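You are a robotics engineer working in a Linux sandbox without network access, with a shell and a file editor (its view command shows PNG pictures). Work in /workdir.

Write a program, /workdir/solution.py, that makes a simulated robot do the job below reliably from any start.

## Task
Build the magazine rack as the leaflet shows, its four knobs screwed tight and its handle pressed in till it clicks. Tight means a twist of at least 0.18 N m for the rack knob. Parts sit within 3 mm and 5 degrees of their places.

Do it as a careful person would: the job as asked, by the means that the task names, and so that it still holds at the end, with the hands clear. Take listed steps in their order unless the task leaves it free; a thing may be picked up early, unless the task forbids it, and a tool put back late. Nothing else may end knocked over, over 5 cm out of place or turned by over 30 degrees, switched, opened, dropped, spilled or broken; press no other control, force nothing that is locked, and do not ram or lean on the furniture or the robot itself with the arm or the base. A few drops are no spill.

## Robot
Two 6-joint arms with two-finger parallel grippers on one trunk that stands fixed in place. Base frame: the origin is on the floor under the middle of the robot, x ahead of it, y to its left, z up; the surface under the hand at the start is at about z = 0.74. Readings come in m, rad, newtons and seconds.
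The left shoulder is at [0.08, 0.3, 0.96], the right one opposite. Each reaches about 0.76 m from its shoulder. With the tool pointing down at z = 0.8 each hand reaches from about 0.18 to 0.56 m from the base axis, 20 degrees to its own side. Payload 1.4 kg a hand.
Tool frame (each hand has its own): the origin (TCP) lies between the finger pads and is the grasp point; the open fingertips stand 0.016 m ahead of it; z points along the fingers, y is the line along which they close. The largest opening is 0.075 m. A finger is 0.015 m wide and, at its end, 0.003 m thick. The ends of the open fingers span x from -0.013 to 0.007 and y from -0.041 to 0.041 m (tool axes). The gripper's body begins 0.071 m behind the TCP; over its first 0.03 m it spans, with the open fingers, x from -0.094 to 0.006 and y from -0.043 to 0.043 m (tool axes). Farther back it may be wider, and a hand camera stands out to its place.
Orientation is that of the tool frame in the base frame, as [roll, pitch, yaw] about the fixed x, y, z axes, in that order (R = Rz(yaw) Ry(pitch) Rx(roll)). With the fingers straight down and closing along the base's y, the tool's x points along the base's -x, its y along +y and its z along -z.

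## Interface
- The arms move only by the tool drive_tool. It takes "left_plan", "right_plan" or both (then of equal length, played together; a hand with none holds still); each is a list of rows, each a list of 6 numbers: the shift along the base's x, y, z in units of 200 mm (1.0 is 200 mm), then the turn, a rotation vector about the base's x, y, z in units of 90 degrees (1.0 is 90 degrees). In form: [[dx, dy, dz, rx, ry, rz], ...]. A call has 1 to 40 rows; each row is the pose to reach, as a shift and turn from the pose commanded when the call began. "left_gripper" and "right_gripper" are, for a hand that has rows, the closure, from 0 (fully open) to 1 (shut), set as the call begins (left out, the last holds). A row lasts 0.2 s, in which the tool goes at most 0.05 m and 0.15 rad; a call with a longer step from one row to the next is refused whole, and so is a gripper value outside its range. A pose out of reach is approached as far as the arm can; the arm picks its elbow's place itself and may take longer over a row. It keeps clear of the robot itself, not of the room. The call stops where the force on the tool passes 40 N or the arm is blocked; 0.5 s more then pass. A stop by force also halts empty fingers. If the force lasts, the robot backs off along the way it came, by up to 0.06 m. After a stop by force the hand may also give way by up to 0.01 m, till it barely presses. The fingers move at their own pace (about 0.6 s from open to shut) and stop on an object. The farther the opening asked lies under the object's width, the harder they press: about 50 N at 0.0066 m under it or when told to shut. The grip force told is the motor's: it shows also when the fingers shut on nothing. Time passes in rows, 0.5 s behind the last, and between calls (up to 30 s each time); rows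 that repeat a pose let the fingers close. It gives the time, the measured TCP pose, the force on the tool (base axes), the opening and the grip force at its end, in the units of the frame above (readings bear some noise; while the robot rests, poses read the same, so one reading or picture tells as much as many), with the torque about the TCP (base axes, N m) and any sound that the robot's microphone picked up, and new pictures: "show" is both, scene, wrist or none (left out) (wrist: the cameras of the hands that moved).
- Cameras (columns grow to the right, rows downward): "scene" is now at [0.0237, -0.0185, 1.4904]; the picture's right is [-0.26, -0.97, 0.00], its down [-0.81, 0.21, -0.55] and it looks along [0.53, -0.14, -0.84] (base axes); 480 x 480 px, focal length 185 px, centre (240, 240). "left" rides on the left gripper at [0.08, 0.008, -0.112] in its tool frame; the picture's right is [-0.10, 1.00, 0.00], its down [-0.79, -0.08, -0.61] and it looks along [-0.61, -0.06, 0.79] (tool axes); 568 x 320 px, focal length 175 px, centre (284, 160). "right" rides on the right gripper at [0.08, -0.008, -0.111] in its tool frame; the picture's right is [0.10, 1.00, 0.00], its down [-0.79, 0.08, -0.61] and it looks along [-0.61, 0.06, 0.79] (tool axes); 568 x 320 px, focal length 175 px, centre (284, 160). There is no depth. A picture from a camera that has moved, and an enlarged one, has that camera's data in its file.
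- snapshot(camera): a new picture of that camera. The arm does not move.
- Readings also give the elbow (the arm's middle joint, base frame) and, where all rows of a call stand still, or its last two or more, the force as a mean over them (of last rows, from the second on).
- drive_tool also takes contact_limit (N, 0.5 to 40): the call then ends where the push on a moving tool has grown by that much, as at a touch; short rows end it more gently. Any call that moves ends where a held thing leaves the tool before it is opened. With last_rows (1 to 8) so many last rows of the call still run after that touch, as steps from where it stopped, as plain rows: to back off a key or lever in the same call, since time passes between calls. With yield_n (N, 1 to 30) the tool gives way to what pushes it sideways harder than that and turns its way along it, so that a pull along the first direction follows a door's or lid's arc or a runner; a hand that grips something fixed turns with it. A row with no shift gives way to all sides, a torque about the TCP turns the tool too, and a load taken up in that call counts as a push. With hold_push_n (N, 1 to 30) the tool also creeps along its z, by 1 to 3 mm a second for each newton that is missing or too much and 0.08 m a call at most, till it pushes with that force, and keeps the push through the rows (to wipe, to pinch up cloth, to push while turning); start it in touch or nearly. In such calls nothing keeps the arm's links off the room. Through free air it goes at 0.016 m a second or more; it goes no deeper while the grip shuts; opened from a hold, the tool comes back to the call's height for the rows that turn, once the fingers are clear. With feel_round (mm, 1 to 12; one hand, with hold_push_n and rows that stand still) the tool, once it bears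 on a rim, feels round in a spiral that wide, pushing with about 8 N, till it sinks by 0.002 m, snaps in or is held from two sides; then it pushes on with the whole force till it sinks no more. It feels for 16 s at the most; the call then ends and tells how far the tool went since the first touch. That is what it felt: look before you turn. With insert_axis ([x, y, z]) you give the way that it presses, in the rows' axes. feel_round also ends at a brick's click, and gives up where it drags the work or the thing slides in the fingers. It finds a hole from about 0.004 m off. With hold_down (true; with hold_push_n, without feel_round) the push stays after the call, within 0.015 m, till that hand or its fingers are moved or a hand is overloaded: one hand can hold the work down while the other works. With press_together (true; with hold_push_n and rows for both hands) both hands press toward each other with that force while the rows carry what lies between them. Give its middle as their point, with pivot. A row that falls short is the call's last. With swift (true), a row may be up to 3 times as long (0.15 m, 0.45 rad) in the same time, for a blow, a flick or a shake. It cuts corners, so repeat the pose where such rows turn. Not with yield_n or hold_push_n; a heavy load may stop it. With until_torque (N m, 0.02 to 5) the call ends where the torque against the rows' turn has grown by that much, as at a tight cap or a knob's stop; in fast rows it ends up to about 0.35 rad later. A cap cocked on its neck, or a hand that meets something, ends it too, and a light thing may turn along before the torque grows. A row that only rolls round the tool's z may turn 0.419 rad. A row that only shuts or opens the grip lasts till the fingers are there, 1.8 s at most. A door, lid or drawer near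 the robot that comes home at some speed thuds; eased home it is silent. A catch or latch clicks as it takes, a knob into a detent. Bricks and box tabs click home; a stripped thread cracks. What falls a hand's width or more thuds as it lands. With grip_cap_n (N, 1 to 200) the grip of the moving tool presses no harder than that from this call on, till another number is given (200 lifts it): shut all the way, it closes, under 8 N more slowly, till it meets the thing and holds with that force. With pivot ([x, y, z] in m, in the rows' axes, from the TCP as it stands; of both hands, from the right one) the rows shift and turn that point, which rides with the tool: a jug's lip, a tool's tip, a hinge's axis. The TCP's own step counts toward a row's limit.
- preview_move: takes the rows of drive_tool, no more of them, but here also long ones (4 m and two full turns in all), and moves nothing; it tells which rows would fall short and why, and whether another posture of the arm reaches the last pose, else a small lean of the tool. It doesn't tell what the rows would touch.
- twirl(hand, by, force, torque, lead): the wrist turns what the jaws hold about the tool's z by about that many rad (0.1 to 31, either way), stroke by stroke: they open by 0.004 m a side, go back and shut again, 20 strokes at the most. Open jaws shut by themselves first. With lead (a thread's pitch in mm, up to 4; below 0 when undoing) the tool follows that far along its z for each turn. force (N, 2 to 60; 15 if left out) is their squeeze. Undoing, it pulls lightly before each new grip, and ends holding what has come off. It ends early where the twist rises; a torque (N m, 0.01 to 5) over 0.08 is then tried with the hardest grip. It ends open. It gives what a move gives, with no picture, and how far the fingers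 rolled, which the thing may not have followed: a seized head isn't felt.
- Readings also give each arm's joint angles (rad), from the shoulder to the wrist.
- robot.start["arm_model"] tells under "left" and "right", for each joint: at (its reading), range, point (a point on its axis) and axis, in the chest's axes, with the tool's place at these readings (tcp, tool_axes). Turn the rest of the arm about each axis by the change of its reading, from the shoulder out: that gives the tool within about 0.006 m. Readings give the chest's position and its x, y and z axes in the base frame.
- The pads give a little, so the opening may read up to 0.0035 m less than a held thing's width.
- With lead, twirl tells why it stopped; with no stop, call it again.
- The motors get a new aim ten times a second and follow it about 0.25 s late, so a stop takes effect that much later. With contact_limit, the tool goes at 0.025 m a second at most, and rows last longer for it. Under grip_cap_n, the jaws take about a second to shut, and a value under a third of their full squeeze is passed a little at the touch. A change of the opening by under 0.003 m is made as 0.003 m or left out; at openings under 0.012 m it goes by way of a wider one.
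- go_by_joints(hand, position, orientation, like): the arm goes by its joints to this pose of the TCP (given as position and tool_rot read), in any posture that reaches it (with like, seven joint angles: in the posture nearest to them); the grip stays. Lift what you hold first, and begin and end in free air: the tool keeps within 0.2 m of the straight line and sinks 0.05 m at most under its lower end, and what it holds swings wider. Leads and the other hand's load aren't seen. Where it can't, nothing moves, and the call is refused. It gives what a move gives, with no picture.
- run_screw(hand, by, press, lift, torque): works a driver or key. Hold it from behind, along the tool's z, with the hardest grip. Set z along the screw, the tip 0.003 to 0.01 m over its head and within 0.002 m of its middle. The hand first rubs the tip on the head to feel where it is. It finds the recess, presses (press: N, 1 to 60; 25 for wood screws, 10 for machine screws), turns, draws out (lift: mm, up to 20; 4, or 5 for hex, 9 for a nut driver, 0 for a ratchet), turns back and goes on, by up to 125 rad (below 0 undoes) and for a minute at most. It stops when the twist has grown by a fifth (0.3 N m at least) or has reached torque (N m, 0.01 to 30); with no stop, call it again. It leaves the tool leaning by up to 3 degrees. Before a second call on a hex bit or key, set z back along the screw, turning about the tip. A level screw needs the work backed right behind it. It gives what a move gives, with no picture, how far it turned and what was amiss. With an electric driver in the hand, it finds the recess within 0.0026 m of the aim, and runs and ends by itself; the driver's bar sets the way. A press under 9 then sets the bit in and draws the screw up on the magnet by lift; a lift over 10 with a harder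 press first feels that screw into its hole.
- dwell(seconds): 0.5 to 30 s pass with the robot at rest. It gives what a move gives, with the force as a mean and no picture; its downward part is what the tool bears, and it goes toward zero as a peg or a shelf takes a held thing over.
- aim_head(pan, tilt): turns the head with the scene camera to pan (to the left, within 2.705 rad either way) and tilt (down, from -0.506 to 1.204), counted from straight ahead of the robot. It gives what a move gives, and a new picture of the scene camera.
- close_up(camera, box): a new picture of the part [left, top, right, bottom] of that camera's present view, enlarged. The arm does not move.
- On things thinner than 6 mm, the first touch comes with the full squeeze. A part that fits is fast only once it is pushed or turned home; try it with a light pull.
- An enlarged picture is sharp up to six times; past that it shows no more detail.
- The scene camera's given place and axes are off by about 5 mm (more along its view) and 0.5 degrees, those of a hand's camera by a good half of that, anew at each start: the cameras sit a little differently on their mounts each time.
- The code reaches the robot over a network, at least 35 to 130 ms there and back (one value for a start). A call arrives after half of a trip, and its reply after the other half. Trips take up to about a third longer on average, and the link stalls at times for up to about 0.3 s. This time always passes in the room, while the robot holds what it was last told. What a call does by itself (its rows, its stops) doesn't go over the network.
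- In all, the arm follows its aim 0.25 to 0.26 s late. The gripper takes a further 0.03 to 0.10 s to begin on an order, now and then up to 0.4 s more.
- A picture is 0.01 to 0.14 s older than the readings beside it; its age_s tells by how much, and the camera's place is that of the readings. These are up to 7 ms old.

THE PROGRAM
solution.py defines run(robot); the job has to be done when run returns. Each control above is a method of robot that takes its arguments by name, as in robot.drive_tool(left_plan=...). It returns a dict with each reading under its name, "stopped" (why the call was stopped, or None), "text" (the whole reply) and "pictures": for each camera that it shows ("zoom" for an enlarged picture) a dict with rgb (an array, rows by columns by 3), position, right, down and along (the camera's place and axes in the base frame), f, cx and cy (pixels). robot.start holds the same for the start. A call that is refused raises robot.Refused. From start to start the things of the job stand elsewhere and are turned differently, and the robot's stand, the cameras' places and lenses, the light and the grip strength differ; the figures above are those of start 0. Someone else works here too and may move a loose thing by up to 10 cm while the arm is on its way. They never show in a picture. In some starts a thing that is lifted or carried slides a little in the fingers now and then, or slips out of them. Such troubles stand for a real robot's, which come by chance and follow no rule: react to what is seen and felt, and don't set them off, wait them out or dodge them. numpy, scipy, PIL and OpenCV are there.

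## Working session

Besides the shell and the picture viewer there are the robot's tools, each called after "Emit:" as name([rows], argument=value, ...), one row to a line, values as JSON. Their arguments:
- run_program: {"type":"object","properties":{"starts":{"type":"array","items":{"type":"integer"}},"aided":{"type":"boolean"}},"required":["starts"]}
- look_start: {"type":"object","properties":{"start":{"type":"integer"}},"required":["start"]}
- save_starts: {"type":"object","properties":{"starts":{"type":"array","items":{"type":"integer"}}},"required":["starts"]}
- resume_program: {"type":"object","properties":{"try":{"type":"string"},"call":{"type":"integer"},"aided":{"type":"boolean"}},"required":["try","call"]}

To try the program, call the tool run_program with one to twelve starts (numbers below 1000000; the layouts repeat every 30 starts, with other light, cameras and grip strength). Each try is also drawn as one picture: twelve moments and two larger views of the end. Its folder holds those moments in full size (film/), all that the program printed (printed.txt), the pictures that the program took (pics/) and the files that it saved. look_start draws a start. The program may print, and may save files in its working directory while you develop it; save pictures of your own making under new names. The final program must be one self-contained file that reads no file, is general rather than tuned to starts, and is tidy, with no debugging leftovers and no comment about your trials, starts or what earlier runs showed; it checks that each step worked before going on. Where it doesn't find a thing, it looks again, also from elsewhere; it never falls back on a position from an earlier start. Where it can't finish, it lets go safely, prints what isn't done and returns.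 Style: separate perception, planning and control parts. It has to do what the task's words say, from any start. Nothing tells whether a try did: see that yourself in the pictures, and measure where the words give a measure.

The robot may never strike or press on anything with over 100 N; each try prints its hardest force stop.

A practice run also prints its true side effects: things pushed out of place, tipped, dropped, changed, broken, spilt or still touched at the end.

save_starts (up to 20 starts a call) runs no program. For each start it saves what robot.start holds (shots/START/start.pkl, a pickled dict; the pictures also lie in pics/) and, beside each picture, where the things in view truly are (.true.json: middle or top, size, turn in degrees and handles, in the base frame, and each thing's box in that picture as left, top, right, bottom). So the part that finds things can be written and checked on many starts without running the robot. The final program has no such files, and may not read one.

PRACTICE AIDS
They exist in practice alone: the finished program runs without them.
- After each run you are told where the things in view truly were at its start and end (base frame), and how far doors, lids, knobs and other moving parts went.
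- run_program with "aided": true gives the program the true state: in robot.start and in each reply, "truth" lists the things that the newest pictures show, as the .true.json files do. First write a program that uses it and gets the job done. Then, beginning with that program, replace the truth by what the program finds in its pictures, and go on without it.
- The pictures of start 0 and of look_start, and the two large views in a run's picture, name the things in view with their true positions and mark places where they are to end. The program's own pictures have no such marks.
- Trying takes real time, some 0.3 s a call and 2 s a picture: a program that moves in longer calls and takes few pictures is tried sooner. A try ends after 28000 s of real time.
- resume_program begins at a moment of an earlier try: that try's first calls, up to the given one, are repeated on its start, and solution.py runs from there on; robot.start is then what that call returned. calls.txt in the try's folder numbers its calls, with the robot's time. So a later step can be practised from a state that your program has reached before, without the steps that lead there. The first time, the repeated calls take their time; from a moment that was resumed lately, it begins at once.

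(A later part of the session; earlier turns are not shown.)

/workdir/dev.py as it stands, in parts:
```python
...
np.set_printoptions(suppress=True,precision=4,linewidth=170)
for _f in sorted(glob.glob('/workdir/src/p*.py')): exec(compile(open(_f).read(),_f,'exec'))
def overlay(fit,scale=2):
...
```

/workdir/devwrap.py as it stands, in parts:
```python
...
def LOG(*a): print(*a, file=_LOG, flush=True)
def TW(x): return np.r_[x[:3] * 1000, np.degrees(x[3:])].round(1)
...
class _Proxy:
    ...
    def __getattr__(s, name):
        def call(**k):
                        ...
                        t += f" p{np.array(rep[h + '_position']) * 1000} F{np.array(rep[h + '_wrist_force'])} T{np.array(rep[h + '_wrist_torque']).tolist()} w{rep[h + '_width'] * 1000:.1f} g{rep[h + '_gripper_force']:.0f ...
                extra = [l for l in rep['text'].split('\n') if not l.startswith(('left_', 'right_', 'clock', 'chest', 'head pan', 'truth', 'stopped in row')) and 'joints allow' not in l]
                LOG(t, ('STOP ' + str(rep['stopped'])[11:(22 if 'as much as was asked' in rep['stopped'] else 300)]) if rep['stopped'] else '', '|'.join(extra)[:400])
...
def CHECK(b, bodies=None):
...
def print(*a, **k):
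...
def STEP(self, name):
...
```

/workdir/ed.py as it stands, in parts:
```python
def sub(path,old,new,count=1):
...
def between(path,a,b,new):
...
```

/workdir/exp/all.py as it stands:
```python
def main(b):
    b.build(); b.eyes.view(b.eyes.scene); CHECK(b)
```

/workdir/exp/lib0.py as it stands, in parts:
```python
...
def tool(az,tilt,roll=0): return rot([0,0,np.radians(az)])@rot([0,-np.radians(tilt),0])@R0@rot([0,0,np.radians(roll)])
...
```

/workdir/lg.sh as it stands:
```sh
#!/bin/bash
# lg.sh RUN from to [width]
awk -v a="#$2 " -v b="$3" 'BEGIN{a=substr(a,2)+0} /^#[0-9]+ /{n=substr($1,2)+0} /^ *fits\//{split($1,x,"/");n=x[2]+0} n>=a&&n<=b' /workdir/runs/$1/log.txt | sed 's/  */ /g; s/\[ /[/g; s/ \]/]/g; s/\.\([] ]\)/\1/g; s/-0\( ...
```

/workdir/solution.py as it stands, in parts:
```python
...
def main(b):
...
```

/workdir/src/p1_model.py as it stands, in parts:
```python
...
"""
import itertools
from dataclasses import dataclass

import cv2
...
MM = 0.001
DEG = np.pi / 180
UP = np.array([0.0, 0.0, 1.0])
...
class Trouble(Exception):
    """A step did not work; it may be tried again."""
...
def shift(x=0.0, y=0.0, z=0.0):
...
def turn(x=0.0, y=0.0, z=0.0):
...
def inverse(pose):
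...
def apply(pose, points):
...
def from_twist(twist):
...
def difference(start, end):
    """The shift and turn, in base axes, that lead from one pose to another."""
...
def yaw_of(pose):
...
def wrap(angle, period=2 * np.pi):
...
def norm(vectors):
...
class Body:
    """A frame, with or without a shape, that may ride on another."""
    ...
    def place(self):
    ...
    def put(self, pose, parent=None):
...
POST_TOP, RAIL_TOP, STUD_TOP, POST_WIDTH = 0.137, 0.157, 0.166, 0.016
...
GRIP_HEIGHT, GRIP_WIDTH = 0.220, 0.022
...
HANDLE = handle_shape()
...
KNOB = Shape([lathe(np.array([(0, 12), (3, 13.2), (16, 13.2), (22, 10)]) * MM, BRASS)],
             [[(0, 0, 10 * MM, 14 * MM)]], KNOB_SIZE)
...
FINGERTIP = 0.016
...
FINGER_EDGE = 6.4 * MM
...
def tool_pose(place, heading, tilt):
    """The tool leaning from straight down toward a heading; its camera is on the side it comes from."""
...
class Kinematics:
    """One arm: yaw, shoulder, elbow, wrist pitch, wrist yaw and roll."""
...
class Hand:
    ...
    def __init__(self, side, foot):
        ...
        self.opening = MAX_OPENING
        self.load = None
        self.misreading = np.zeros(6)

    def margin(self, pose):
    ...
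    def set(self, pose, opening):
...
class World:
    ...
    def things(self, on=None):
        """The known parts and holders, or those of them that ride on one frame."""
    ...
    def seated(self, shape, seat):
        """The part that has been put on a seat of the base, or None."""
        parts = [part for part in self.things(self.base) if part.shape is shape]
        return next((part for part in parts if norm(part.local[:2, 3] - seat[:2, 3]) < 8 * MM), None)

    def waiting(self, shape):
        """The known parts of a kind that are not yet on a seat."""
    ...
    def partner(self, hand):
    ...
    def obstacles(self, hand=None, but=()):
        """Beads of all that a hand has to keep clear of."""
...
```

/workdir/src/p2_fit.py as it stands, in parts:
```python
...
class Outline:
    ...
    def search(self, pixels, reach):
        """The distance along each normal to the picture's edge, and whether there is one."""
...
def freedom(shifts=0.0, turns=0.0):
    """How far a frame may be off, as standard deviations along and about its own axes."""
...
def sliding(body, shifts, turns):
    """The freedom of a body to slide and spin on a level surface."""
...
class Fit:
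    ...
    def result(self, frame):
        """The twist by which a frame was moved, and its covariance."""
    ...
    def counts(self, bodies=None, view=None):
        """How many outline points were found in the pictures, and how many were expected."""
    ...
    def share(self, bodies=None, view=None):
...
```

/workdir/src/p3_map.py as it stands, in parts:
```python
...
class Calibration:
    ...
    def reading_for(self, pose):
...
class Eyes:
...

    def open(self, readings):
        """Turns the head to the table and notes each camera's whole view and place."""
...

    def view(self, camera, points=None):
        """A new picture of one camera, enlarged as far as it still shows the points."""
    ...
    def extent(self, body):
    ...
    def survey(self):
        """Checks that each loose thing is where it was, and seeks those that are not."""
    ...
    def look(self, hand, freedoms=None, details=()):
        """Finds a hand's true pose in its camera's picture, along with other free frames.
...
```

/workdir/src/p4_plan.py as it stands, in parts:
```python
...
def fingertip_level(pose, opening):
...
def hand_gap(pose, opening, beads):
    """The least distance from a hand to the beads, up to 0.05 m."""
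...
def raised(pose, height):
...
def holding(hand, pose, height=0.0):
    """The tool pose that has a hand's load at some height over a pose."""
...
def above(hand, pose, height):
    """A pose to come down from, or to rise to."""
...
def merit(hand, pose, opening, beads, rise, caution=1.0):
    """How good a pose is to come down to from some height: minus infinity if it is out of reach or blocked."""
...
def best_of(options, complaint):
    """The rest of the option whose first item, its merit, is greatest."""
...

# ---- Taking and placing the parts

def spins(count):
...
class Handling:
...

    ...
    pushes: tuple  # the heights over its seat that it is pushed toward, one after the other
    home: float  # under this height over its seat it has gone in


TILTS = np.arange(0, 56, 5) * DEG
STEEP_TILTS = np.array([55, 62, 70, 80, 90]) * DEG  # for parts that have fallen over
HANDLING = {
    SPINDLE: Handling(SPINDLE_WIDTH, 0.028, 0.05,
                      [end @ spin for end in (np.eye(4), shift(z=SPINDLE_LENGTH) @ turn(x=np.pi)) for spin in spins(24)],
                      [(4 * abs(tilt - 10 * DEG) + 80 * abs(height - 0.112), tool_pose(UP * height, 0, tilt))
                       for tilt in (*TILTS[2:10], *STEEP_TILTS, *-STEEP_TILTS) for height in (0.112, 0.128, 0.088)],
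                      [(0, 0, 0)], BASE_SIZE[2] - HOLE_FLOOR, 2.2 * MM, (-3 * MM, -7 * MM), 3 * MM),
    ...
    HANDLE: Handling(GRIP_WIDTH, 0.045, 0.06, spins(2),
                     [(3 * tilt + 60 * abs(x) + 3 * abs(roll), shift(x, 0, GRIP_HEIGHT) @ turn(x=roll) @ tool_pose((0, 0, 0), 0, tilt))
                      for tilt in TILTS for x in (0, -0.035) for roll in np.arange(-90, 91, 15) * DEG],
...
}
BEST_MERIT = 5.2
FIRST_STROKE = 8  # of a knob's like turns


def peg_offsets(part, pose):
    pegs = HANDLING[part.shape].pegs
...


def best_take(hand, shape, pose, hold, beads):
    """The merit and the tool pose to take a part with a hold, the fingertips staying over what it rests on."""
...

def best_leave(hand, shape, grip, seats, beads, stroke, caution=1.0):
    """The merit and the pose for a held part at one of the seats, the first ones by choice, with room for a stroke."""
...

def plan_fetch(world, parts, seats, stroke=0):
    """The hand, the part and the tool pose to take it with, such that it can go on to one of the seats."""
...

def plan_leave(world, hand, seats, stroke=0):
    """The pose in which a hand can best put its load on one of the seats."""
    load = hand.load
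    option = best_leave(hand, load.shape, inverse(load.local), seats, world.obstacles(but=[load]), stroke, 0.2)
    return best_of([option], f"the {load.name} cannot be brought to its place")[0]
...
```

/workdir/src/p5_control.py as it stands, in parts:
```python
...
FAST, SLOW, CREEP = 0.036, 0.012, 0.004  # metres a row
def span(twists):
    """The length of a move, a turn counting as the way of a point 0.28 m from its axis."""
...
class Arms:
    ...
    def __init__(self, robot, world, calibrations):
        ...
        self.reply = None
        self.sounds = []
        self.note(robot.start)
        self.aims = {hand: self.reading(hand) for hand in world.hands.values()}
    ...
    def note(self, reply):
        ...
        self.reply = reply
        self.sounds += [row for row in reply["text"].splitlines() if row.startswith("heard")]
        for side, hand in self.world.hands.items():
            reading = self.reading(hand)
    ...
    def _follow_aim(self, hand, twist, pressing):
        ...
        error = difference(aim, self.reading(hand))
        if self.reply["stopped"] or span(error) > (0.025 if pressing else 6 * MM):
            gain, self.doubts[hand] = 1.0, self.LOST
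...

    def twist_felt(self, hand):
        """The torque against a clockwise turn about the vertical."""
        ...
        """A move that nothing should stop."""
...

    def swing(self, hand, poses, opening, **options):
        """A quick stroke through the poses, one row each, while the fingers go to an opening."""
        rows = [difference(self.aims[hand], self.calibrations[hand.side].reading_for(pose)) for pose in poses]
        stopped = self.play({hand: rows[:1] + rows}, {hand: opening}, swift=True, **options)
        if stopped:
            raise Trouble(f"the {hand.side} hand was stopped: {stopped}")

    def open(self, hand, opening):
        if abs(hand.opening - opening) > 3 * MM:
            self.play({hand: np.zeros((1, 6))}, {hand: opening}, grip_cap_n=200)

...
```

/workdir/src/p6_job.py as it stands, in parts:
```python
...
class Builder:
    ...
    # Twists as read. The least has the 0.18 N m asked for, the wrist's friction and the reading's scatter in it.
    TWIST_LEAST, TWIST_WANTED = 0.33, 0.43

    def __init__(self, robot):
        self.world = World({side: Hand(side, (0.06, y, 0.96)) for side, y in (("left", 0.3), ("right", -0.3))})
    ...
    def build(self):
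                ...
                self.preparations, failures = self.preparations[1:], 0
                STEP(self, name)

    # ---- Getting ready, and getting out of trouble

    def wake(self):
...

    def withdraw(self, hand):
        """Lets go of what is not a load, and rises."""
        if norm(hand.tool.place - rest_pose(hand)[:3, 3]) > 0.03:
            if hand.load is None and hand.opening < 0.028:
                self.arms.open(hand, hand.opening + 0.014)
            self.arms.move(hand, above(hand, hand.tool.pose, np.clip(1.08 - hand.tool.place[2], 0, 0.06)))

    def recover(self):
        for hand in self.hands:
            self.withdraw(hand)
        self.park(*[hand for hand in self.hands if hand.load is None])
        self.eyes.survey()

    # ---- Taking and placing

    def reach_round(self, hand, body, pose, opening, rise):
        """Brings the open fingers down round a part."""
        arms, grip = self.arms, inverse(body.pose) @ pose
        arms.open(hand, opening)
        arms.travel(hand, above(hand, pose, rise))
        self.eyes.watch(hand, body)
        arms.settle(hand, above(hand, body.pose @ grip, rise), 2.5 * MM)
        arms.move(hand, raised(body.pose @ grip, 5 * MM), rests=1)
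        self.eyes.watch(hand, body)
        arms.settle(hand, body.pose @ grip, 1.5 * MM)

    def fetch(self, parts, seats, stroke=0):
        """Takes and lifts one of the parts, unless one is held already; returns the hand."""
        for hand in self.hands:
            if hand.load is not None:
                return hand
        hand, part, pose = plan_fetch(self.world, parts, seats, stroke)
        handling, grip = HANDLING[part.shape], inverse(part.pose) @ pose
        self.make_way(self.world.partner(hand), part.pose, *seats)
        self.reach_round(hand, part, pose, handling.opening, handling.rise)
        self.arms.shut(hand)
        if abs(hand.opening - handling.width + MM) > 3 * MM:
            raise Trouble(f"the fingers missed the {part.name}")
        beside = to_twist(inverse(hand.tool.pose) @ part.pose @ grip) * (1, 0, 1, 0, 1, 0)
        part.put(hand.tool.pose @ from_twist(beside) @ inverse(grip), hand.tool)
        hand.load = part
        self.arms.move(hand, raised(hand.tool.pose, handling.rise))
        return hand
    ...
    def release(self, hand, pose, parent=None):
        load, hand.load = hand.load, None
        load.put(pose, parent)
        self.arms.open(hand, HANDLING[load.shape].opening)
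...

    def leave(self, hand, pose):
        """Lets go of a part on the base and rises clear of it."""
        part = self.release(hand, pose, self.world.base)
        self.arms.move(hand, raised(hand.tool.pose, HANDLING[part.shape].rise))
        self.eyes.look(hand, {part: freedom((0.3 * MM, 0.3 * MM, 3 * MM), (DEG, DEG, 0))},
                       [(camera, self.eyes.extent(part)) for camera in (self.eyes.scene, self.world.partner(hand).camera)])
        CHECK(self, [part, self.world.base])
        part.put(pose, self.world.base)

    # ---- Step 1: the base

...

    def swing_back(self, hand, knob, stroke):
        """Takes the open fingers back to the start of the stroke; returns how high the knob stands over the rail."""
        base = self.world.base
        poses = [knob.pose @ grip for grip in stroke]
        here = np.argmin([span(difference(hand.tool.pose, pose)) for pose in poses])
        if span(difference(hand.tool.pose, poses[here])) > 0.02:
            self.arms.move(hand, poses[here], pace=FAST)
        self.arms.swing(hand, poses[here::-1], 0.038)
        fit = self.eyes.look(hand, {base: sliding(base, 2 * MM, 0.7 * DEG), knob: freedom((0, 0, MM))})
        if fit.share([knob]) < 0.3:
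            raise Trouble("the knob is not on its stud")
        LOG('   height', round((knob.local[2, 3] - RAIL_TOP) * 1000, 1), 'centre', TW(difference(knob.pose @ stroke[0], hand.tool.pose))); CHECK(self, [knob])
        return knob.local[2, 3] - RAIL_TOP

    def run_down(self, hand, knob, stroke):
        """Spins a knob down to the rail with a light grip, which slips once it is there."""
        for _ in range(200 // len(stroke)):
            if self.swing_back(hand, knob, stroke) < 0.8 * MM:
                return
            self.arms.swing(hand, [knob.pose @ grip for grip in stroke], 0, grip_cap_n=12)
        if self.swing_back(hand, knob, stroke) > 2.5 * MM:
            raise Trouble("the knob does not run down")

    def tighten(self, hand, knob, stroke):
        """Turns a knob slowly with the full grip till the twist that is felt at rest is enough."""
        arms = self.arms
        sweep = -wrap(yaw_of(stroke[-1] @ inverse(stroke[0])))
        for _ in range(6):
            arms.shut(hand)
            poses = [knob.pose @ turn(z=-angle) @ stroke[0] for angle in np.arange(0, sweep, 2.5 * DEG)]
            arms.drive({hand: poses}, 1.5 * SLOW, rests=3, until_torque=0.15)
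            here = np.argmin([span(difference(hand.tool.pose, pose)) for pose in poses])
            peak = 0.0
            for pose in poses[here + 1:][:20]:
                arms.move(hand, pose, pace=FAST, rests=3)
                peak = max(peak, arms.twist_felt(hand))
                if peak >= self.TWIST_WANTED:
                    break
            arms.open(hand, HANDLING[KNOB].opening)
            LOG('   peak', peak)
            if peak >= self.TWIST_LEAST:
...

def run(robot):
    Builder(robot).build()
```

```bash
cd /workdir && mkdir -p bak/03 && cp src/*.py bak/03/ && cat > /tmp/e.py <<'E'
import sys; sys.path.insert(0,'/workdir')
from ed import *
# model
sub('p1_model.py','''        parts = [part for part in self.things(self.base) if part.shape is shape]
        return next((part for part in parts if norm(part.local[:2, 3] - seat[:2, 3]) < 8 * MM), None)
''','''        parts, middle = [part for part in self.things(self.base) if part.shape is shape], UP * shape.size[2] / 2
        return next((part for part in parts if norm(apply(part.local, middle) - apply(seat, middle)) < 8 * MM), None)
''')
sub('p1_model.py','''        self.load = None
''','''        self.load = None
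        self.source = None  # where the load was taken from
''')
# control
sub('p5_control.py','(0.025 if pressing else 6 * MM)','(0.04 if pressing else 6 * MM)')
between('p5_control.py','    def swing(','    def open(','''    def swing(self, hand, poses, opening, **options):
        """A quick stroke through the poses, one row each, while the fingers go to an opening; tells why it stopped."""
        rows = [difference(self.aims[hand], self.calibrations[hand.side].reading_for(pose)) for pose in poses]
        return self.play({hand: rows[:1] + rows}, {hand: opening}, swift=True, **options)

    def ease(self, hand):
        """Stops pressing on whatever the hand bears on."""
        self.drive({hand: [hand.tool.pose]}, SLOW, pressing=True)

''')
sub('p5_control.py','''    def twist_felt(''','''    def push_felt(self, hand):
        return self.reply[hand.side + "_wrist_force"][2]

    def twist_felt(''')
sub('p5_control.py','''        self.sounds = []
''','''        self.clicked = False
''')
sub('p5_control.py','''        self.sounds += [row for row in reply["text"].splitlines() if row.startswith("heard")]
''','''        self.clicked |= bool(re.search("heard.*(click|snap)", reply["text"]))
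''')
sub('p1_model.py','import itertools\n','import itertools\nimport re\n')
# planning
between('p4_plan.py','def best_take(','def best_leave(','''def best_take(hand, shape, pose, hold, beads, caution=1.0):
    """The merit and the tool pose to take a part with a hold, the fingertips staying over what it rests on."""
    handling = HANDLING[shape]
    opening = handling.opening_with(caution)
    floor = min(apply(pose, solid.corners)[:, 2].min() for solid in shape.solids)
    options = [(-np.inf, None)]
    for take in (pose @ like @ hold for like in handling.likes):
        if take[2, 2] < -0.4 and abs(take[2, 1]) < 0.45:
            take = raised(take, max(floor + 3.1 * MM - fingertip_level(take, opening), 0))
            options.append((merit(hand, take, opening, beads, handling.rise, caution), take))
    return max(options, key=lambda option: option[0])


''')
between('p4_plan.py','def plan_fetch(','def plan_leave(','''def plan_fetch(world, parts, seats, stroke=0, caution=1.0):
    """The hand, the part, the tool pose and the opening to take it with, such that it can go on to one of the seats."""
    options = [(-np.inf,)]
    for part, hand in itertools.product(parts if seats else [], world.hands.values()):
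        beads, handling = world.obstacles(but=[part]), HANDLING[part.shape]
        for cost, hold in sorted(handling.holds, key=lambda option: option[0]):
            cost += 8 * norm(part.place - seats[0][:3, 3])
            if 2 * BEST_MERIT - cost < max(option[0] for option in options):
                break
            worth, take = best_take(hand, part.shape, part.pose, hold, beads, caution)
            if worth > -np.inf:
                worth += best_leave(hand, part.shape, inverse(part.pose) @ take, seats, beads, stroke, caution)[0]
                options.append((worth - cost, hand, part, take, handling.opening_with(caution)))
    if caution > LEAST_CAUTION and max(option[0] for option in options) == -np.inf:
        return plan_fetch(world, parts, seats, stroke, LEAST_CAUTION)
    return best_of(options, f"no {parts[0].name} can be brought to its place" if parts else "a part is missing")


''')
sub('p4_plan.py','world.obstacles(but=[load]), stroke, 0.2)','world.obstacles(but=[load]), stroke, LEAST_CAUTION / 2)')
sub('p4_plan.py','BEST_MERIT = 5.2\n','BEST_MERIT = 5.2\nLEAST_CAUTION = 0.4\n')
sub('p4_plan.py','''    home: float  # under this height over its seat it has gone in
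''','''    home: float  # under this height over its seat it has gone in

    def opening_with(self, caution):
        return self.width + caution * (self.opening - self.width)
''')
open('/workdir/src/p4_plan.py','a').write('''# ---- The handle

ASTRIDE = 0.013


def plan_press(world):
    """The hand to press the handle down, and its pose with the fingertips astride the grip."""
    beads, options = world.obstacles(but=[world.handle]), []
    top = UP * (GRIP_HEIGHT + np.sqrt(GRIP_WIDTH ** 2 - ASTRIDE ** 2) / 2)
    for hand, like, tilt in itertools.product(world.hands.values(), spins(2), np.arange(-15, 46, 5) * DEG):
        pose = world.handle.pose @ like @ tool_pose(top, 0, tilt) @ shift(z=-FINGERTIP - FINGER_EDGE * abs(np.tan(tilt)))
        lever = norm((apply(pose, Kinematics.WRIST) - apply(world.handle.pose, top))[:2])
        options.append((merit(hand, pose, ASTRIDE, beads, 0.03) - 30 * lever, hand, pose))
    return best_of(options, "the top of the handle is out of reach")


''')
# job
sub('p6_job.py','''        hand, part, pose = plan_fetch(self.world, parts, seats, stroke)
''','''        hand, part, pose, opening = plan_fetch(self.world, parts, seats, stroke)
''')
sub('p6_job.py','self.reach_round(hand, part, pose, handling.opening, handling.rise)','self.reach_round(hand, part, pose, opening, handling.rise)')
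sub('p6_job.py','''        part.put(hand.tool.pose @ from_twist(beside) @ inverse(grip), hand.tool)
        hand.load = part
''','''        hand.load, hand.source = part, Body("source", pose=part.local, parent=part.parent)
        part.put(hand.tool.pose @ from_twist(beside) @ inverse(grip), hand.tool)
''')
sub('p6_job.py','''        load, hand.load = hand.load, None
''','''        self.arms.ease(hand)
        load, hand.load = hand.load, None
''')
between('p6_job.py','    def leave(','    # ---- Step 1','''    def leave(self, hand, pose):
        """Lets go of a part on the base, rises clear of it and sees that it has stayed."""
        part = self.release(hand, pose, self.world.base)
        self.arms.move(hand, raised(hand.tool.pose, HANDLING[part.shape].rise))
        self.eyes.verify(hand, [part])
        CHECK(self, [part, self.world.base])

''')
between('p6_job.py','    def swing_back(','def run(','''    def swing_back(self, hand, knob, stroke):
        """Takes the open fingers back to the start of the stroke; returns how high the knob stands over the rail."""
        arms, base = self.arms, self.world.base
        poses = [knob.pose @ grip for grip in stroke]
        here = np.argmin([span(difference(hand.tool.pose, pose)) for pose in poses])
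        if span(difference(hand.tool.pose, poses[here])) > 0.02 or not grips(hand, KNOB):
            arms.open(hand, HANDLING[KNOB].opening)
            arms.move(hand, poses[here], pace=FAST)
        if arms.swing(hand, poses[here::-1], 0.038):
            raise Trouble("the fingers caught on something")
        fit = self.eyes.look(hand, {base: sliding(base, 2 * MM, 0.7 * DEG), knob: freedom((0, 0, MM))})
        if fit.share([knob]) < 0.3:
            raise Trouble("the knob is not on its stud")
        LOG('   height', round((knob.local[2, 3] - RAIL_TOP) * 1000, 1), 'centre', TW(difference(knob.pose @ stroke[0], hand.tool.pose))); CHECK(self, [knob])
        arms.settle(hand, knob.pose @ stroke[0], 3.5 * MM)
        return knob.local[2, 3] - RAIL_TOP

    def run_down(self, hand, knob, stroke):
        """Spins a knob down to the rail with a light grip, which slips once it is there."""
        slipped = False
        for _ in range(200 // len(stroke)):
            if self.swing_back(hand, knob, stroke) < (2.5 if slipped else 1.1) * MM:
                return
            stopped = self.arms.swing(hand, [knob.pose @ grip for grip in stroke], 0, pressing=True, grip_cap_n=12)
            slipped = stopped or not grips(hand, KNOB)
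        if self.swing_back(hand, knob, stroke) > 2.5 * MM:
            raise Trouble("the knob does not run down")

    def tighten(self, hand, knob, stroke):
        for _ in range(100 // len(stroke)):
            self.arms.settle(hand, knob.pose @ stroke[0], 1.5 * MM)
            self.arms.shut(hand)
            twist = self.wrench(hand, knob, stroke)
            self.arms.open(hand, HANDLING[KNOB].opening)
            LOG('   peak', twist)
            if twist >= self.TWIST_LEAST:
                knob.local[2, 3] = RAIL_TOP
                return
            self.swing_back(hand, knob, stroke)
        raise Trouble("the knob does not come tight")

    def wrench(self, hand, knob, stroke):
        """One slow stroke with the full grip, in small steps once the knob resists; returns the twist felt at rest."""
        arms, twist = self.arms, 0.0
        sweep = -wrap(yaw_of(stroke[-1] @ inverse(stroke[0])))
        poses = [knob.pose @ turn(z=-angle) @ stroke[0] for angle in np.arange(0, sweep, 2.5 * DEG)]
        if grips(hand, KNOB):
            arms.drive({hand: poses}, 1.5 * SLOW, rests=3, pressing=True, until_torque=0.15)
        here = np.argmin([span(difference(hand.tool.pose, pose)) for pose in poses])
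        for pose in poses[here + 1:][:20]:
            if twist < self.TWIST_WANTED and grips(hand, KNOB):
                arms.move(hand, pose, pace=FAST, rests=3, pressing=True)
                twist = max(twist, arms.twist_felt(hand))
        return twist

    # ---- Step 5: the handle

    def set_handle(self, seat):
        arms, handle = self.arms, self.world.handle
        if self.world.seated(HANDLE, seat) is None:
            self.fetch(self.world.waiting(HANDLE), [self.world.base.pose @ seat])
            arms.clicked = False
            self.leave(*self.mount([handle], [seat]))
        hand, pose = plan_press(self.world)
        self.make_way(self.world.partner(hand), pose)
        self.reach_round(hand, handle, raised(pose, 3 * MM), ASTRIDE, 0.03)
        pose = hand.tool.pose
        for depth in np.arange(8, 40, 3) * MM:
            stopped = arms.drive({hand: [raised(pose, -depth)]}, CREEP, rests=2, pressing=True)
            if stopped or arms.push_felt(hand) > (self.PUSH_FIRM if arms.clicked else self.PUSH_MOST):
                break
        arms.move(hand, raised(pose, 0.03))
        if not arms.clicked:
            raise Trouble("the handle does not click")
        self.fastened.append(handle)

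    def inspect(self):
        """Looks the rack over from the head and from both ends, and draws the hands clear."""
        base = self.world.base
        for hand in self.hands:
            self.post(hand, base.pose)
        self.eyes.verify(self.hands[0], [part for part in self.world.things(base) if part is not base])
        self.park(*self.hands)
        self.checked = True


''')
sub('p6_job.py','''    TWIST_LEAST, TWIST_WANTED = 0.33, 0.43
''','''    TWIST_LEAST, TWIST_WANTED = 0.33, 0.43
    PUSH_FIRM, PUSH_MOST = 24, 33
''')
sub('p6_job.py','''        if abs(hand.opening - handling.width + MM) > 3 * MM:
''','''        if not grips(hand, part.shape):
''')
sub('p4_plan.py','''def peg_offsets(''','''def grips(hand, shape):
    """Whether the opening of shut fingers is that of a part; their pads give a little."""
    return abs(hand.opening - HANDLING[shape].width + MM) < 3 * MM


def peg_offsets(''')
open('/workdir/src/p3_map.py','a').close()
s=open('/workdir/src/p3_map.py').read().rstrip('\n')+'''

    def verify(self, hand, parts):
        """Checks, from the head and from both hands, that parts sit on the base where they were put."""
        base, points = self.world.base, np.vstack([self.extent(part) for part in parts])
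        cameras = [self.scene, self.world.partner(hand).camera] + [hand.camera] * (len(parts) > 1)
        freedoms = {part: freedom((0.5 * MM, 0.5 * MM, 3 * MM), (DEG, DEG, 0)) for part in parts}
        fit = self.look(hand, {base: sliding(base, MM, 0.3 * DEG), **freedoms}, [(camera, points) for camera in cameras])
        astray = [part for part in parts if norm(fit.result(part)[0][:3]) > 3 * MM or fit.misses([part])]
        LOG('   verify', *[f'{part.name} {fit.result(part)[0][2] * 1000:.1f} {fit.counts([part])}' for part in parts])
        for part in set(parts) - set(astray):
            part.local = fit.origins[part]
        if astray:
            raise Trouble(f"a {astray[0].name} is not seen to sit in its place")


'''
open('/workdir/src/p3_map.py','w').write(s)
s=open('/workdir/src/p2_fit.py').read().rstrip('\n')+'''

    def misses(self, bodies):
        """Whether some bodies ought to show and do not."""
        found, expected = self.counts(bodies)
        return found < 0.25 * expected - 3


'''
open('/workdir/src/p2_fit.py','w').write(s)
# recovery and giving up
sub('p6_job.py','''                STEP(self, name)
''','''                STEP(self, name)
        if self.open_steps():
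            self.give_up()
''')
between('p6_job.py','    def withdraw(','    # ---- Taking and placing','''    def withdraw(self, hand):
        """Lets go of what is not a load, and rises if it is among the things."""
        if hand.load is None and hand_gap(hand.tool.pose, hand.opening, self.world.obstacles(hand)) > 0.03:
            return
        if hand.load is None and hand.opening < 0.028:
            self.arms.open(hand, max(hand.opening + 0.014, 0.028))
        self.arms.move(hand, above(hand, hand.tool.pose, np.clip(1.02 - hand.tool.place[2], 0, 0.05)))

    def recover(self):
        for hand in self.hands:
            self.withdraw(hand)
        self.park(*[hand for hand in self.hands if hand.load is None])
        self.eyes.survey()

    def put_back(self, hand):
        """Returns the load to where it was taken from."""
        source, rise = hand.source, HANDLING[hand.load.shape].rise
        self.make_way(self.world.partner(hand), source.pose)
        self.arms.travel(hand, holding(hand, source.pose, rise))
        self.eyes.look(hand)
        self.arms.line_up(hand, source.pose, rise)
        self.arms.feel(hand, holding(hand, source.pose, -2 * MM), 15)
        self.release(hand, source.pose, source.parent)
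        self.arms.move(hand, above(hand, hand.tool.pose, rise))

    def give_up(self):
        """Empties the hands, draws them clear and tells what is left to do."""
        for action, hand in itertools.product((self.withdraw, self.put_back, self.park), self.hands):
            try:
                if hand.load is not None or action != self.put_back:
                    action(hand)
            except Trouble as trouble:
                print(f"Trouble while letting go: {trouble}.")
        for name, count in Counter(name for name, *_ in self.open_steps()).items():
            print(f"Not done: {name}" + f" ({count} times)" * (count > 1))

''')
sub('p1_model.py','from dataclasses import dataclass\n','from collections import Counter\nfrom dataclasses import dataclass\n')
E
./py /tmp/e.py && cat > build.py <<'E'
"""build.py            -> final solution.py (development hooks stripped)
   build.py exp/x.py [state.pkl] -> development build with main(builder) from exp/x.py"""
import glob, sys, os, re
s=''.join(open(f).read() for f in sorted(glob.glob('/workdir/src/p*.py')))
if len(sys.argv)>1:
    s+=open('/workdir/devwrap.py').read()+f"\nRESUME={os.path.abspath(sys.argv[2]) if len(sys.argv)>2 else None!r}\n"+open(sys.argv[1]).read()
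else:
    s=re.sub(r'(?m)^ *(LOG|CHECK|STEP)\(.*\n','',s).rstrip('\n')+'\n'
    assert not re.search(r'\b(LOG|CHECK|STEP|TW)\(',s)
compile(s,'solution.py','exec'); open('/workdir/solution.py','w').write(s)
E
./py build.py && ./py -m pyflakes solution.py; cat dev.py | head -50; cat exp/a8.py
```

```text
import glob, pickle, sys, time, os
import numpy as np
np.set_printoptions(suppress=True,precision=4,linewidth=170)
for _f in sorted(glob.glob('/workdir/src/p*.py')): exec(compile(open(_f).read(),_f,'exec'))
def overlay(fit,scale=2):
    ims=[]
    for v in fit.views:
        im=cv2.resize(v.rgb.clip(0,255).astype(np.uint8),None,fx=scale,fy=scale,interpolation=cv2.INTER_CUBIC)
        for o in fit.outlines:
            if o.view is v:
                for p,m in zip(v.project(o.points())[0],o.matched):
                    cv2.circle(im,tuple(int(x) for x in (((p+.5)*scale-.5)*16).round()),16,(0,255,255) if m else (255,0,0),-1,cv2.LINE_AA,4)
        ims.append(im)
    return ims
def show(ims,out='pics/m1.png',cols=2,scale=1.):
    from mont import mont; from PIL import Image
    mont([Image.fromarray(i) for i in ims],out,cols,scale)
def tw(x): return np.r_[x[:3]*1000,np.degrees(x[3:])].round(2)
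import json
_ROBOT=None
def LOAD(path):
    class U(pickle.Unpickler):
        def persistent_load(s,k): return globals()[k]
    return U(open(path,'rb')).load()
def PIC(f):
    j=json.load(open(f[:-4]+'.json')); j['rgb']=cv2.imread(f)[...,::-1]; return j
from layouts import *
tl=lambda a:f'{180-lean_of(a)/DEG:.0f}'
def carry(W,parts,seats,stroke=0,parent=None):
    h,p,a=plan_fetch(W,parts,seats,stroke)
    w,pose=best_leave(h,p.shape,inverse(p.pose)@a,seats,W.obstacles(but=[p]),stroke); x=(inverse(p.pose)@a)[0,3]
    p.put(pose,parent); return p,f' {h.side[0]}{tl(a)}'+(f'@{x*1000:.0f}' if abs(x)>.02 else '')
for s in map(int,sys.argv[1:]) if sys.argv[1:] else range(20):
    W=make(s);t=time.time();way=plan_base_way(W);g=way[-1];B=W.base
    out=f'{s} goal {g[:2,3].round(3)} {yaw_of(g)/DEG:.0f}'
    def moves(ks,way):
        o=''
        for k in ks:
            try: o+=carry(W,[k],free_spots(W,k,way))[1]
            except NoPlan: o+=' X'
        return o
    try:
        out+=moves([k for k in W.knobs if in_the_way(W,k,way)],way)
        while way:
            gr,n=plan_drag(W,way);out+=f' |drag{n}';B.put(way[n-1]);way=way[n:]
        if yaw_of(B.pose)<0: B.put(B.pose@turn(z=np.pi))
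        out+=moves([k for k in W.knobs if not handy(W,k.pose,finished_beads(W,B.pose,[k]))],[B.pose])
        for shape,n in ((SPINDLE,'sp'),(RAIL,'rail')):
            out+=' |'+n
            for seat in SEATS[shape]: out+=carry(W,sorted(W.waiting(shape),key=lambda p:norm(p.place-B.place)),[B.pose@seat],0,B)[1].replace('l','').replace('r','')
        out+=' |kn'
        for seat in SEATS[KNOB]:
            try: k,o=carry(W,W.waiting(KNOB),[B.pose@seat],FIRST_STROKE,B)
            except NoPlan:
                out+=' relay'+carry(W,W.waiting(KNOB),[B.pose@shift(sh*seat[0,3],y,RAIL_TOP) for sh in (.5,.25,0) for y in (ROW_Y,-ROW_Y)],0,B)[1]
                k,o=carry(W,W.waiting(KNOB),[B.pose@seat],FIRST_STROKE,B)
            h,st=plan_strokes(W,k); out+=o+f'/{h.side[0]}{tl(st[0])}x{len(st)}'
        out+=' |h'+carry(W,[W.handle],[B.pose@SEATS[HANDLE][0]],0,B)[1]
    except Trouble as e: out+=' !!'+str(e)
    print(out,f'{time.time()-t:.0f}s',flush=True)
python3.13: No module named pyflakes
```

```bash
cd /workdir && sed -i 's/h,p,a=plan_fetch(W,parts,seats,stroke)/h,p,a,op=plan_fetch(W,parts,seats,stroke)/; s/W.obstacles(but=\[p\]),stroke); x=/W.obstacles(but=[p]),stroke,.2); z=(inverse(p.pose)@a)[2,3]; x=/; s/if abs(x)>.02 else ..)$/if abs(x)>.02 else "")+"!"*(op<HANDLING[p.shape].opening-1e-6)+(f"z{z*1000:.0f}" if p.shape is SPINDLE and abs(z-.112)>.002 else "")+(f"roll{a[2,1]:.1f}" if abs(a[2,1])>.05 else "")/' exp/a8.py && sed -i "s/^    except Trouble as e/        h,a=plan_press(W); out+=f' press {h.side[0]}{tl(a)} {a[2,0]:.2f} {h.margin(a):.2f}'\n    except Trouble as e/" exp/a8.py && nproc && (for s in 0 1 2 3 4 5 6 7 8 9 10 11 12 13 14 15 16 17 18 19; do echo $s; done | xargs -P 4 -n 1 ./py exp/a8.py | sort -n)
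```

```text
2
0 goal [ 0.33  -0.048] -90 l0 r0 |drag12 r30 |sp 30 20 10 15 15 10 10 15 |rail 5 0 |kn r0/r0x11 r0/r0x11 l5/l0x11 l0/l0x11 |h r30 press r20 -0.34 0.35 40s
1 goal [0.384 0.   ] -90 l0 l5 r0 |drag11 r45 |sp 25 20 10 15 15 10 10 15 |rail 25 5 |kn r5/r0x11 r0/r0x11 l5/l0x11 l0/l0x11 |h r30 press l25 -0.42 0.32 40s
2 goal [0.33  0.016] -90 r0 r0 l0 l0 |drag20 |sp 15 10 10 15 15 10 10 15 |rail 15 5 |kn r0/r0x11 r0/r0x11 l0/l0x11 l0/l0x11 |h r25 press l20 -0.34 0.34 35s
3 goal [0.372 0.   ] 90 l0 r0 r0 |drag12 |sp 25 15 10 15 15 15 20 20 |rail 20 5 |kn r5/r0x11 r0/r0x11 l5/l0x11 l0/l0x11 |h r21roll-0.3 press l25 -0.42 0.35 40s
4 goal [0.426 0.056] 86 r0 r0 |drag22 l20 |sp 25 20 15 15 10 10 10 15 |rail 35 20 |kn r20/r10x9 r0/r0x11 l10/l5x11 l0/l0x11 |h r33roll-0.3 press l35 -0.57 0.32 39s
5 goal [0.33 0.  ] 90 l0 r0 l0 r0 |drag18 |sp 20 10 10 15 15 10 10 15 |rail 10 0 |kn r0/r0x11 r0/r0x11 l0/l0x11 l0/l0x11 |h r35 press l20 -0.34 0.33 40s
6 goal [0.33 0.04] -90 r0 r15 |drag14 |sp 15 10 10 15 15 10 10 15 |rail 15 5 |kn r0/r0x11 r0/r0x11 l0/l0x11 l0/l0x11 |h r25 press l20 -0.34 0.35 33s
7 goal [ 0.33  -0.008] -90 l0 r0 r0 |drag17 l0 |sp 20 10 10 15 15 10 10 15 |rail 10 15@-30 |kn r0/r0x11 r0/r0x11 l0/l0x11 l0/l0x11 |h r35 press r20 -0.34 0.34 40s
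8 goal [ 0.414 -0.04 ] -90 r0 l0 r0 |drag16 |sp 40 30 25 15 25 15 20 25 |rail 25 15 |kn r5/r5x11 r0/r0x11 l15/l10x9 r30/l0x11 |h r45 press r30 -0.50 0.34 35s
9 goal [0.366 0.032] -90 l0 r15 r0 |drag16 |sp 20 10 10 15 20 20 20 25 |rail 25 10@30 |kn r5/r0x11 r0/r0x11 l5/l0x11 l0/l0x11 |h r30 press l25 -0.42 0.37 34s
10 goal [0.33  0.016] -90 l0 r0 |drag12 r40 |sp 15 10 10 15 15 10 10 15 |rail 15 5 |kn r0/r0x11 r0/r0x11 l0/l0x11 l0/l0x11 |h r30 press l20 -0.34 0.34 36s
11 goal [ 0.366 -0.008] -90 r0 r35 l0 r0 |drag19 |sp 25 15 10 15 15 10 10 15 |rail 15 5 |kn r5/r0x11 r0/r0x11 l5/l0x11 l0/l0x11 |h r30 press l25 -0.42 0.35 40s
12 goal [ 0.366 -0.032] -90 l0 l0 r0 r0 |drag18 |sp 30 20 10 15 15 10 10 15 |rail 15 5 |kn r5/r0x11 r0/r0x11 l5/l0x11 l0/l0x11 |h r45 press r25 -0.42 0.37 43s
13 goal [0.378 0.   ] -90 l0 r0 r0 |drag15 |sp 25 20 10 15 15 10 10 15 |rail 20 5 |kn r5/r0x11 r0/r0x11 l5/l0x11 l5/l0x11 |h r30 press l25 -0.42 0.33 43s
14 goal [0.366 0.   ] -90 r0 l0 |drag15 |sp 25 15 10 15 15 10 10 15 |rail 20 5 |kn r5/r0x11 r0/r0x11 l5/l0x11 l20/l0x11 |h r21roll-0.3 press l25 -0.42 0.36 33s
15 goal [0.372 0.   ] 90 r0 r25 |drag24 |sp 25 15 10 15 15 10 10 15 |rail 20 5 |kn r5/r0x11 r0/r0x11 l5/l0x11 l0/l0x11 |h r30 press l25 -0.42 0.35 36s
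16 goal [ 0.372 -0.032] 90 r0 |drag26 r35 |sp 30 20 15 15 15 10 10 15 |rail 15 15 |kn r5/r0x11 r0/r0x11 l10/l5x11 l0/l0x11 |h r25 press r25 -0.42 0.36 42s
17 goal [0.372 0.   ] -90 r0 r0 |drag14 |sp 25 15 10 15 15 10 10 20 |rail 20 5 |kn r5/r0x11 r0/r0x11 l5/l0x11 l0/l0x11 |h r21roll-0.3 press l25 -0.42 0.35 41s
18 goal [ 0.33  -0.008] -90 l0 l0 r0 r0 |drag14 |sp 20 10 10 15 15 10 10 15 |rail 10 0 |kn r0/r0x11 r0/r0x11 l0/l0x11 l0/l0x11 |h r25 press r20 -0.34 0.34 41s
19 goal [0.372 0.   ] -90 l0 r0 r0 |drag10 |sp 25 15 10 15 15 10 10 15 |rail 20 10 |kn r5/r0x11 r0/r0x11 l5/l0x11 l0/l0x11 |h r30 press l25 -0.42 0.35 36s
```

```bash
cd /workdir && sed -i 's/+ 3 \* abs(roll), shift/+ 8 * abs(roll), shift/' src/p4_plan.py && cat > exp/old.py <<'E'
def main(b):
    b.arms.clicked=False
    b.build(); b.eyes.view(b.eyes.scene); CHECK(b)
E
./py build.py exp/old.py runs/019_start11/state_837.pkl
```

```text
(no output)
```

Emit:
resume_program(try="019_start11", call=837, aided=true)

```text
start 11: the program ran to its end; ended at 1216 s after 66 calls; force stops 1, the hardest at 40 N; side effects: none; picture: runs/020_start11/film.png
truly, at the start (base frame, m): magazine rack base middle [0.589, -0.033, 0.823], turned -92.0 degrees; spindle middle [0.46, 0.352, 0.817], turned -88.0 degrees; spindle middle [0.461, 0.304, 0.817], turned -88.0 degrees; spindle middle [0.463, 0.256, 0.817], turned -88.0 degrees; spindle middle [0.464, 0.208, 0.817], turned -88.0 degrees; spindle middle [0.519, 0.354, 0.817], turned -88.0 degrees; spindle middle [0.521, 0.306, 0.817], turned -88.0 degrees; spindle middle [0.523, 0.258, 0.817], turned -88.0 degrees; spindle middle [0.524, 0.21, 0.817], turned -88.0 degrees; rack rail middle [0.49, -0.247, 0.75], turned -5.0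 degrees; rack rail middle [0.513, -0.365, 0.75], turned -3.0 degrees; rack knob middle [0.404, -0.106, 0.751], turned -153.0 degrees; rack knob middle [0.464, 0.153, 0.751], turned -3.0 degrees; rack knob middle [0.349, -0.023, 0.751], turned 150.0 degrees; rack knob middle [0.371, 0.041, 0.751], turned -42.0 degrees; rack handle middle [0.518, -0.442, 0.861], turned 1.0 degrees
truly, at the end (base frame, m): magazine rack base middle [0.378, -0.011, 0.823], turned -91.0 degrees; spindle middle [0.32, -0.038, 0.818], turned -106.0 degrees; spindle middle [0.319, -0.092, 0.818], turned -105.0 degrees; spindle middle [0.437, 0.015, 0.818], turned -46.0 degrees; spindle middle [0.435, -0.093, 0.818], turned -75.0 degrees; spindle middle [0.321, 0.07, 0.818], turned 179.0 degrees; spindle middle [0.321, 0.016, 0.818], turned -46.0 degrees; spindle middle [0.437, 0.069, 0.818], turned -121.0 degrees; spindle middle [0.436, -0.039, 0.818], turned -45.0 degrees; rack rail middle [0.436, -0.013, 0.887], turned 89.0 degrees; rack rail middle [0.321, -0.012, 0.887], turned 89.0 degrees; rack knob middle [0.322, 0.124, 0.908], turned 140.0 degrees; rack knob middle [0.438, 0.123, 0.908], turned -38.0 degrees; rack knob middle [0.319, -0.146, 0.908], turned -174.0 degrees; rack knob middle [0.435, -0.147, 0.908], turned -4.0 degrees; rack handle middle [0.378, -0.011, 0.864], turned 89.0 degrees
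```

```bash
cd /workdir && sed -i "s/'truth', 'stopped in row'))/'truth', 'stopped in row', 'stops so far'))/" devwrap.py; ./lg.sh 020_start11 866 910 330 | sed 's/stops so far.*//' | grep -v truth
```

```text
#866 1178s {contact_limit: 15} R 3r [0.4 0.1 -10.4 0 0 -0.1] p[379.2 -14.5 970.1] F[2.3 2.6 0.7] T[-0.04, 0.03, -0.03] w20.9 g54 
 fits/869 0.7s [(474, 566), (323, 381), (158, 201)] left hand[0 0 0 0 -0.1 0](0, 0) right hand[0 0.4 -0.1 0 0.1 -0.1](283, 376) base[0 0 0 0 0 0](626, 720) handle[-0.1 0 0 0 0 0](283, 376)
 offsets [0.2 0.3 9.3 0 0.3 9.6] 0.1
#870 1180s {contact_limit: 15} R 3r [0.3 0 -11.4 0 0.1 0] p[378.9 -13.2 961.4] F[3.4 2.1 6] T[-0.06, 0.05, -0.01] w20.9 g54 
 fits/873 0.5s [(470, 571), (323, 383), (162, 206)] left hand[-0.2 0 -0.6 0 0 0](0, 0) right hand[0.4 -0.4 -0.4 0.1 0.1 0](291, 391) base[0.1 0 0 0 0 0](623, 721) handle[-3.3 0 0.3 0 0.9 0](291, 391)
 offsets [0.2 0.1 1.5 0.5 0.1 1] 0.1
#874 1182s R 1r [-0.6 1.1 3.7 0.8 0 0.1] p[379.4 -13.7 962.6] F[-4.8 -2.8 -3.8] T[-0.06, -0.01, -0.01] w20.9 g54 
#875 1183s {right_gripper: 0.4} R 1r [0 0 0 0 0 0] p[380 -12.8 962.7] F[3.7 2.3 0.7] T[-0.11, 0.01, -0.05] w44.9 g0 
#876 1185s R 6r [0.2 0 60.5 0.1 0 0] p[380.9 -10.9 1024.8] F[-6 -3.6 -4.1] T[-0.02, -0.09, 0.0] w44.9 g0 
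 fits/879 0.7s [(508, 593), (374, 435), (159, 189)] left hand[0.2 -0.1 -0.3 0 0 -0.1](0, 0) right hand[-0.1 0.7 -0.8 0.1 0.2 -0.1](0, 0) base[0 0.2 0 0 0 0](1013, 1184) handle[0.2 -0.1 1.4 0 0.1 0](322, 424)
 verify handle 1.4 (322, 424)
#880 1187s {right_gripper: 0.83} R 1r [0 0 0 0 0 0] p[380.4 -11.3 1024.6] F[2.3 1.3 2] T[0.0, -0.05, -0.01] w13.0 g0 
#881 1188s R 4r [-1.3 -14 -1.8 -8.5 -2.7 0] p[379.4 -23.9 1024] F[-4.3 -3.2 -3.8] T[0.05, 0.0, -0.02] w13.0 g0 
 fits/883 0.2s [(480, 574), (168, 199)] right hand[1.1 -0.7 -0.4 0.1 0.2 0.2](0, 0) base[0 -0.2 0 0 0 0](611, 729)
#884 1190s R 4r [-0.8 0.2 -25.3 -0.2 -0.1 0.3] p[377.3 -24.3 996.5] F[4.7 2.5 1.8] T[0.02, 0.07, 0.0] w13.0 g0 
 fits/886 0.2s [(488, 575), (178, 225)] right hand[0.8 -0.7 0.6 -0.1 0 0.1](0, 0) base[0 0 0 0 0 -0.1](631, 759)
#887 1192s R 2r [0 -0.3 -3.5 -0.2 -0.5 0] p[377.5 -23.8 994] F[4 2.3 1.6] T[-0.02, 0.09, -0.01] w13.0 g0 
#888 1193s R 4r [-0.2 0.7 -7.8 0.2 0.1 0] p[377.8 -23.1 991.8] F[1 0.5 11.6] T[-0.04, 0.0, -0.01] w13.2 g2 
#889 1194s R 3r [0 0 -3 0 0 0] p[377.9 -23.3 991] F[1.5 0.3 14.9] T[-0.02, -0.05, 0.04] w13.2 g2 
#890 1196s R 3r [0 0 -3 0 0 0] p[378.6 -22.5 990.2] F[-0.7 -2.8 15.7] T[-0.05, -0.01, -0.02] w13.2 g2 
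#891 1197s R 3r [0 0 -3 0 0 0] p[378.6 -22.3 989.6] F[0 -2.2 20] T[-0.02, 0.01, 0.04] w13.4 g2 
#892 1198s R 3r [0 0 -3 0 0 0] p[377.2 -23.5 988.3] F[-3.4 -3.1 22.5] T[-0.03, -0.05, 0.06] w13.4 g4 heard: snap|
#893 1199s R 3r [0 0 -3 0 0 0] p[377 -23.8 985.6] F[-2.3 -4.7 25.5] T[0.0, -0.07, 0.03] w13.7 g4 
#894 1201s R 5r [-0.2 -0.1 53 0 0 0] p[377.9 -23.7 1025.1] F[-5.2 -2.9 -3.1] T[0.06, 0.02, -0.06] w13.0 g0 
== checkpoint press in the handle call 894 t=1201
#895 1204s R 12r [159.5 -281 -6.4 8 -16 -13.7] p[536.8 -306.9 1016.3] F[4.2 -2.7 1.3] T[-0.03, 0.07, -0.01] w13.0 g0 
 fits/896 0.1s [(289, 344)] right hand[-1 -0.5 -1.7 0.2 -0.1 0.1](0, 0)
 fits/900 1.1s [(494, 577), (416, 484), (386, 445), (303, 347)] right hand[0.7 -0.3 0.7 -0.1 -0.1 0.1](0, 0) left hand[0.1 0.1 0.1 0 -0.1 0](0, 0) base[0 -0.1 0 0 0 0](1513, 1763) handle[0.1 -0.2 -0.2 -0.1 0 0](517, 650)
 verify handle -0.2 (517, 650) rail -0.2 (93, 106) rail -0.1 (101, 102) spindle 0.0 (41, 41) spindle -0.0 (62, 64) spindle -0.0 (42, 48) spindle -0.0 (51, 52) spindle -0.0 (19, 23) spindle -0.0 (24, 28) spindle -0.0 (25, 30) spindle -0.0 (20, 26) knob -0.6 (73, 91) knob -0.1 (56, 79) knob -0.2 (62, 74) knob -0.3 (52, 59)
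#901 1211s L 20r [-321.8 216.9 14.7 -15.7 25.8 128] p[218.7 499.4 1037.8] F[2.2 2.1 3.4] T[-0.01, 0.0, 0.0] w42.5 g0 
#902 1216s R 21r [-325 -192.4 17.7 11.7 21.7 -130.1] p[214.8 -498.3 1034.7] F[1 -1.9 0.3] T[-0.05, -0.01, 0.03] w13.0 g0 
== checkpoint check the rack call 902 t=1216
real time {drive_tool: (33, 90), close_upscene: (11, 12), snapshotright: (11, 11), snapshotleft: (2, 2), close_upleft: (7, 7), close_upright: (1, 1), snapshotscene: (1, 1)} cpu 13 sim 1215.7
```

```bash
cd /workdir && ./py build.py exp/all.py
```

```text
(no output)
```

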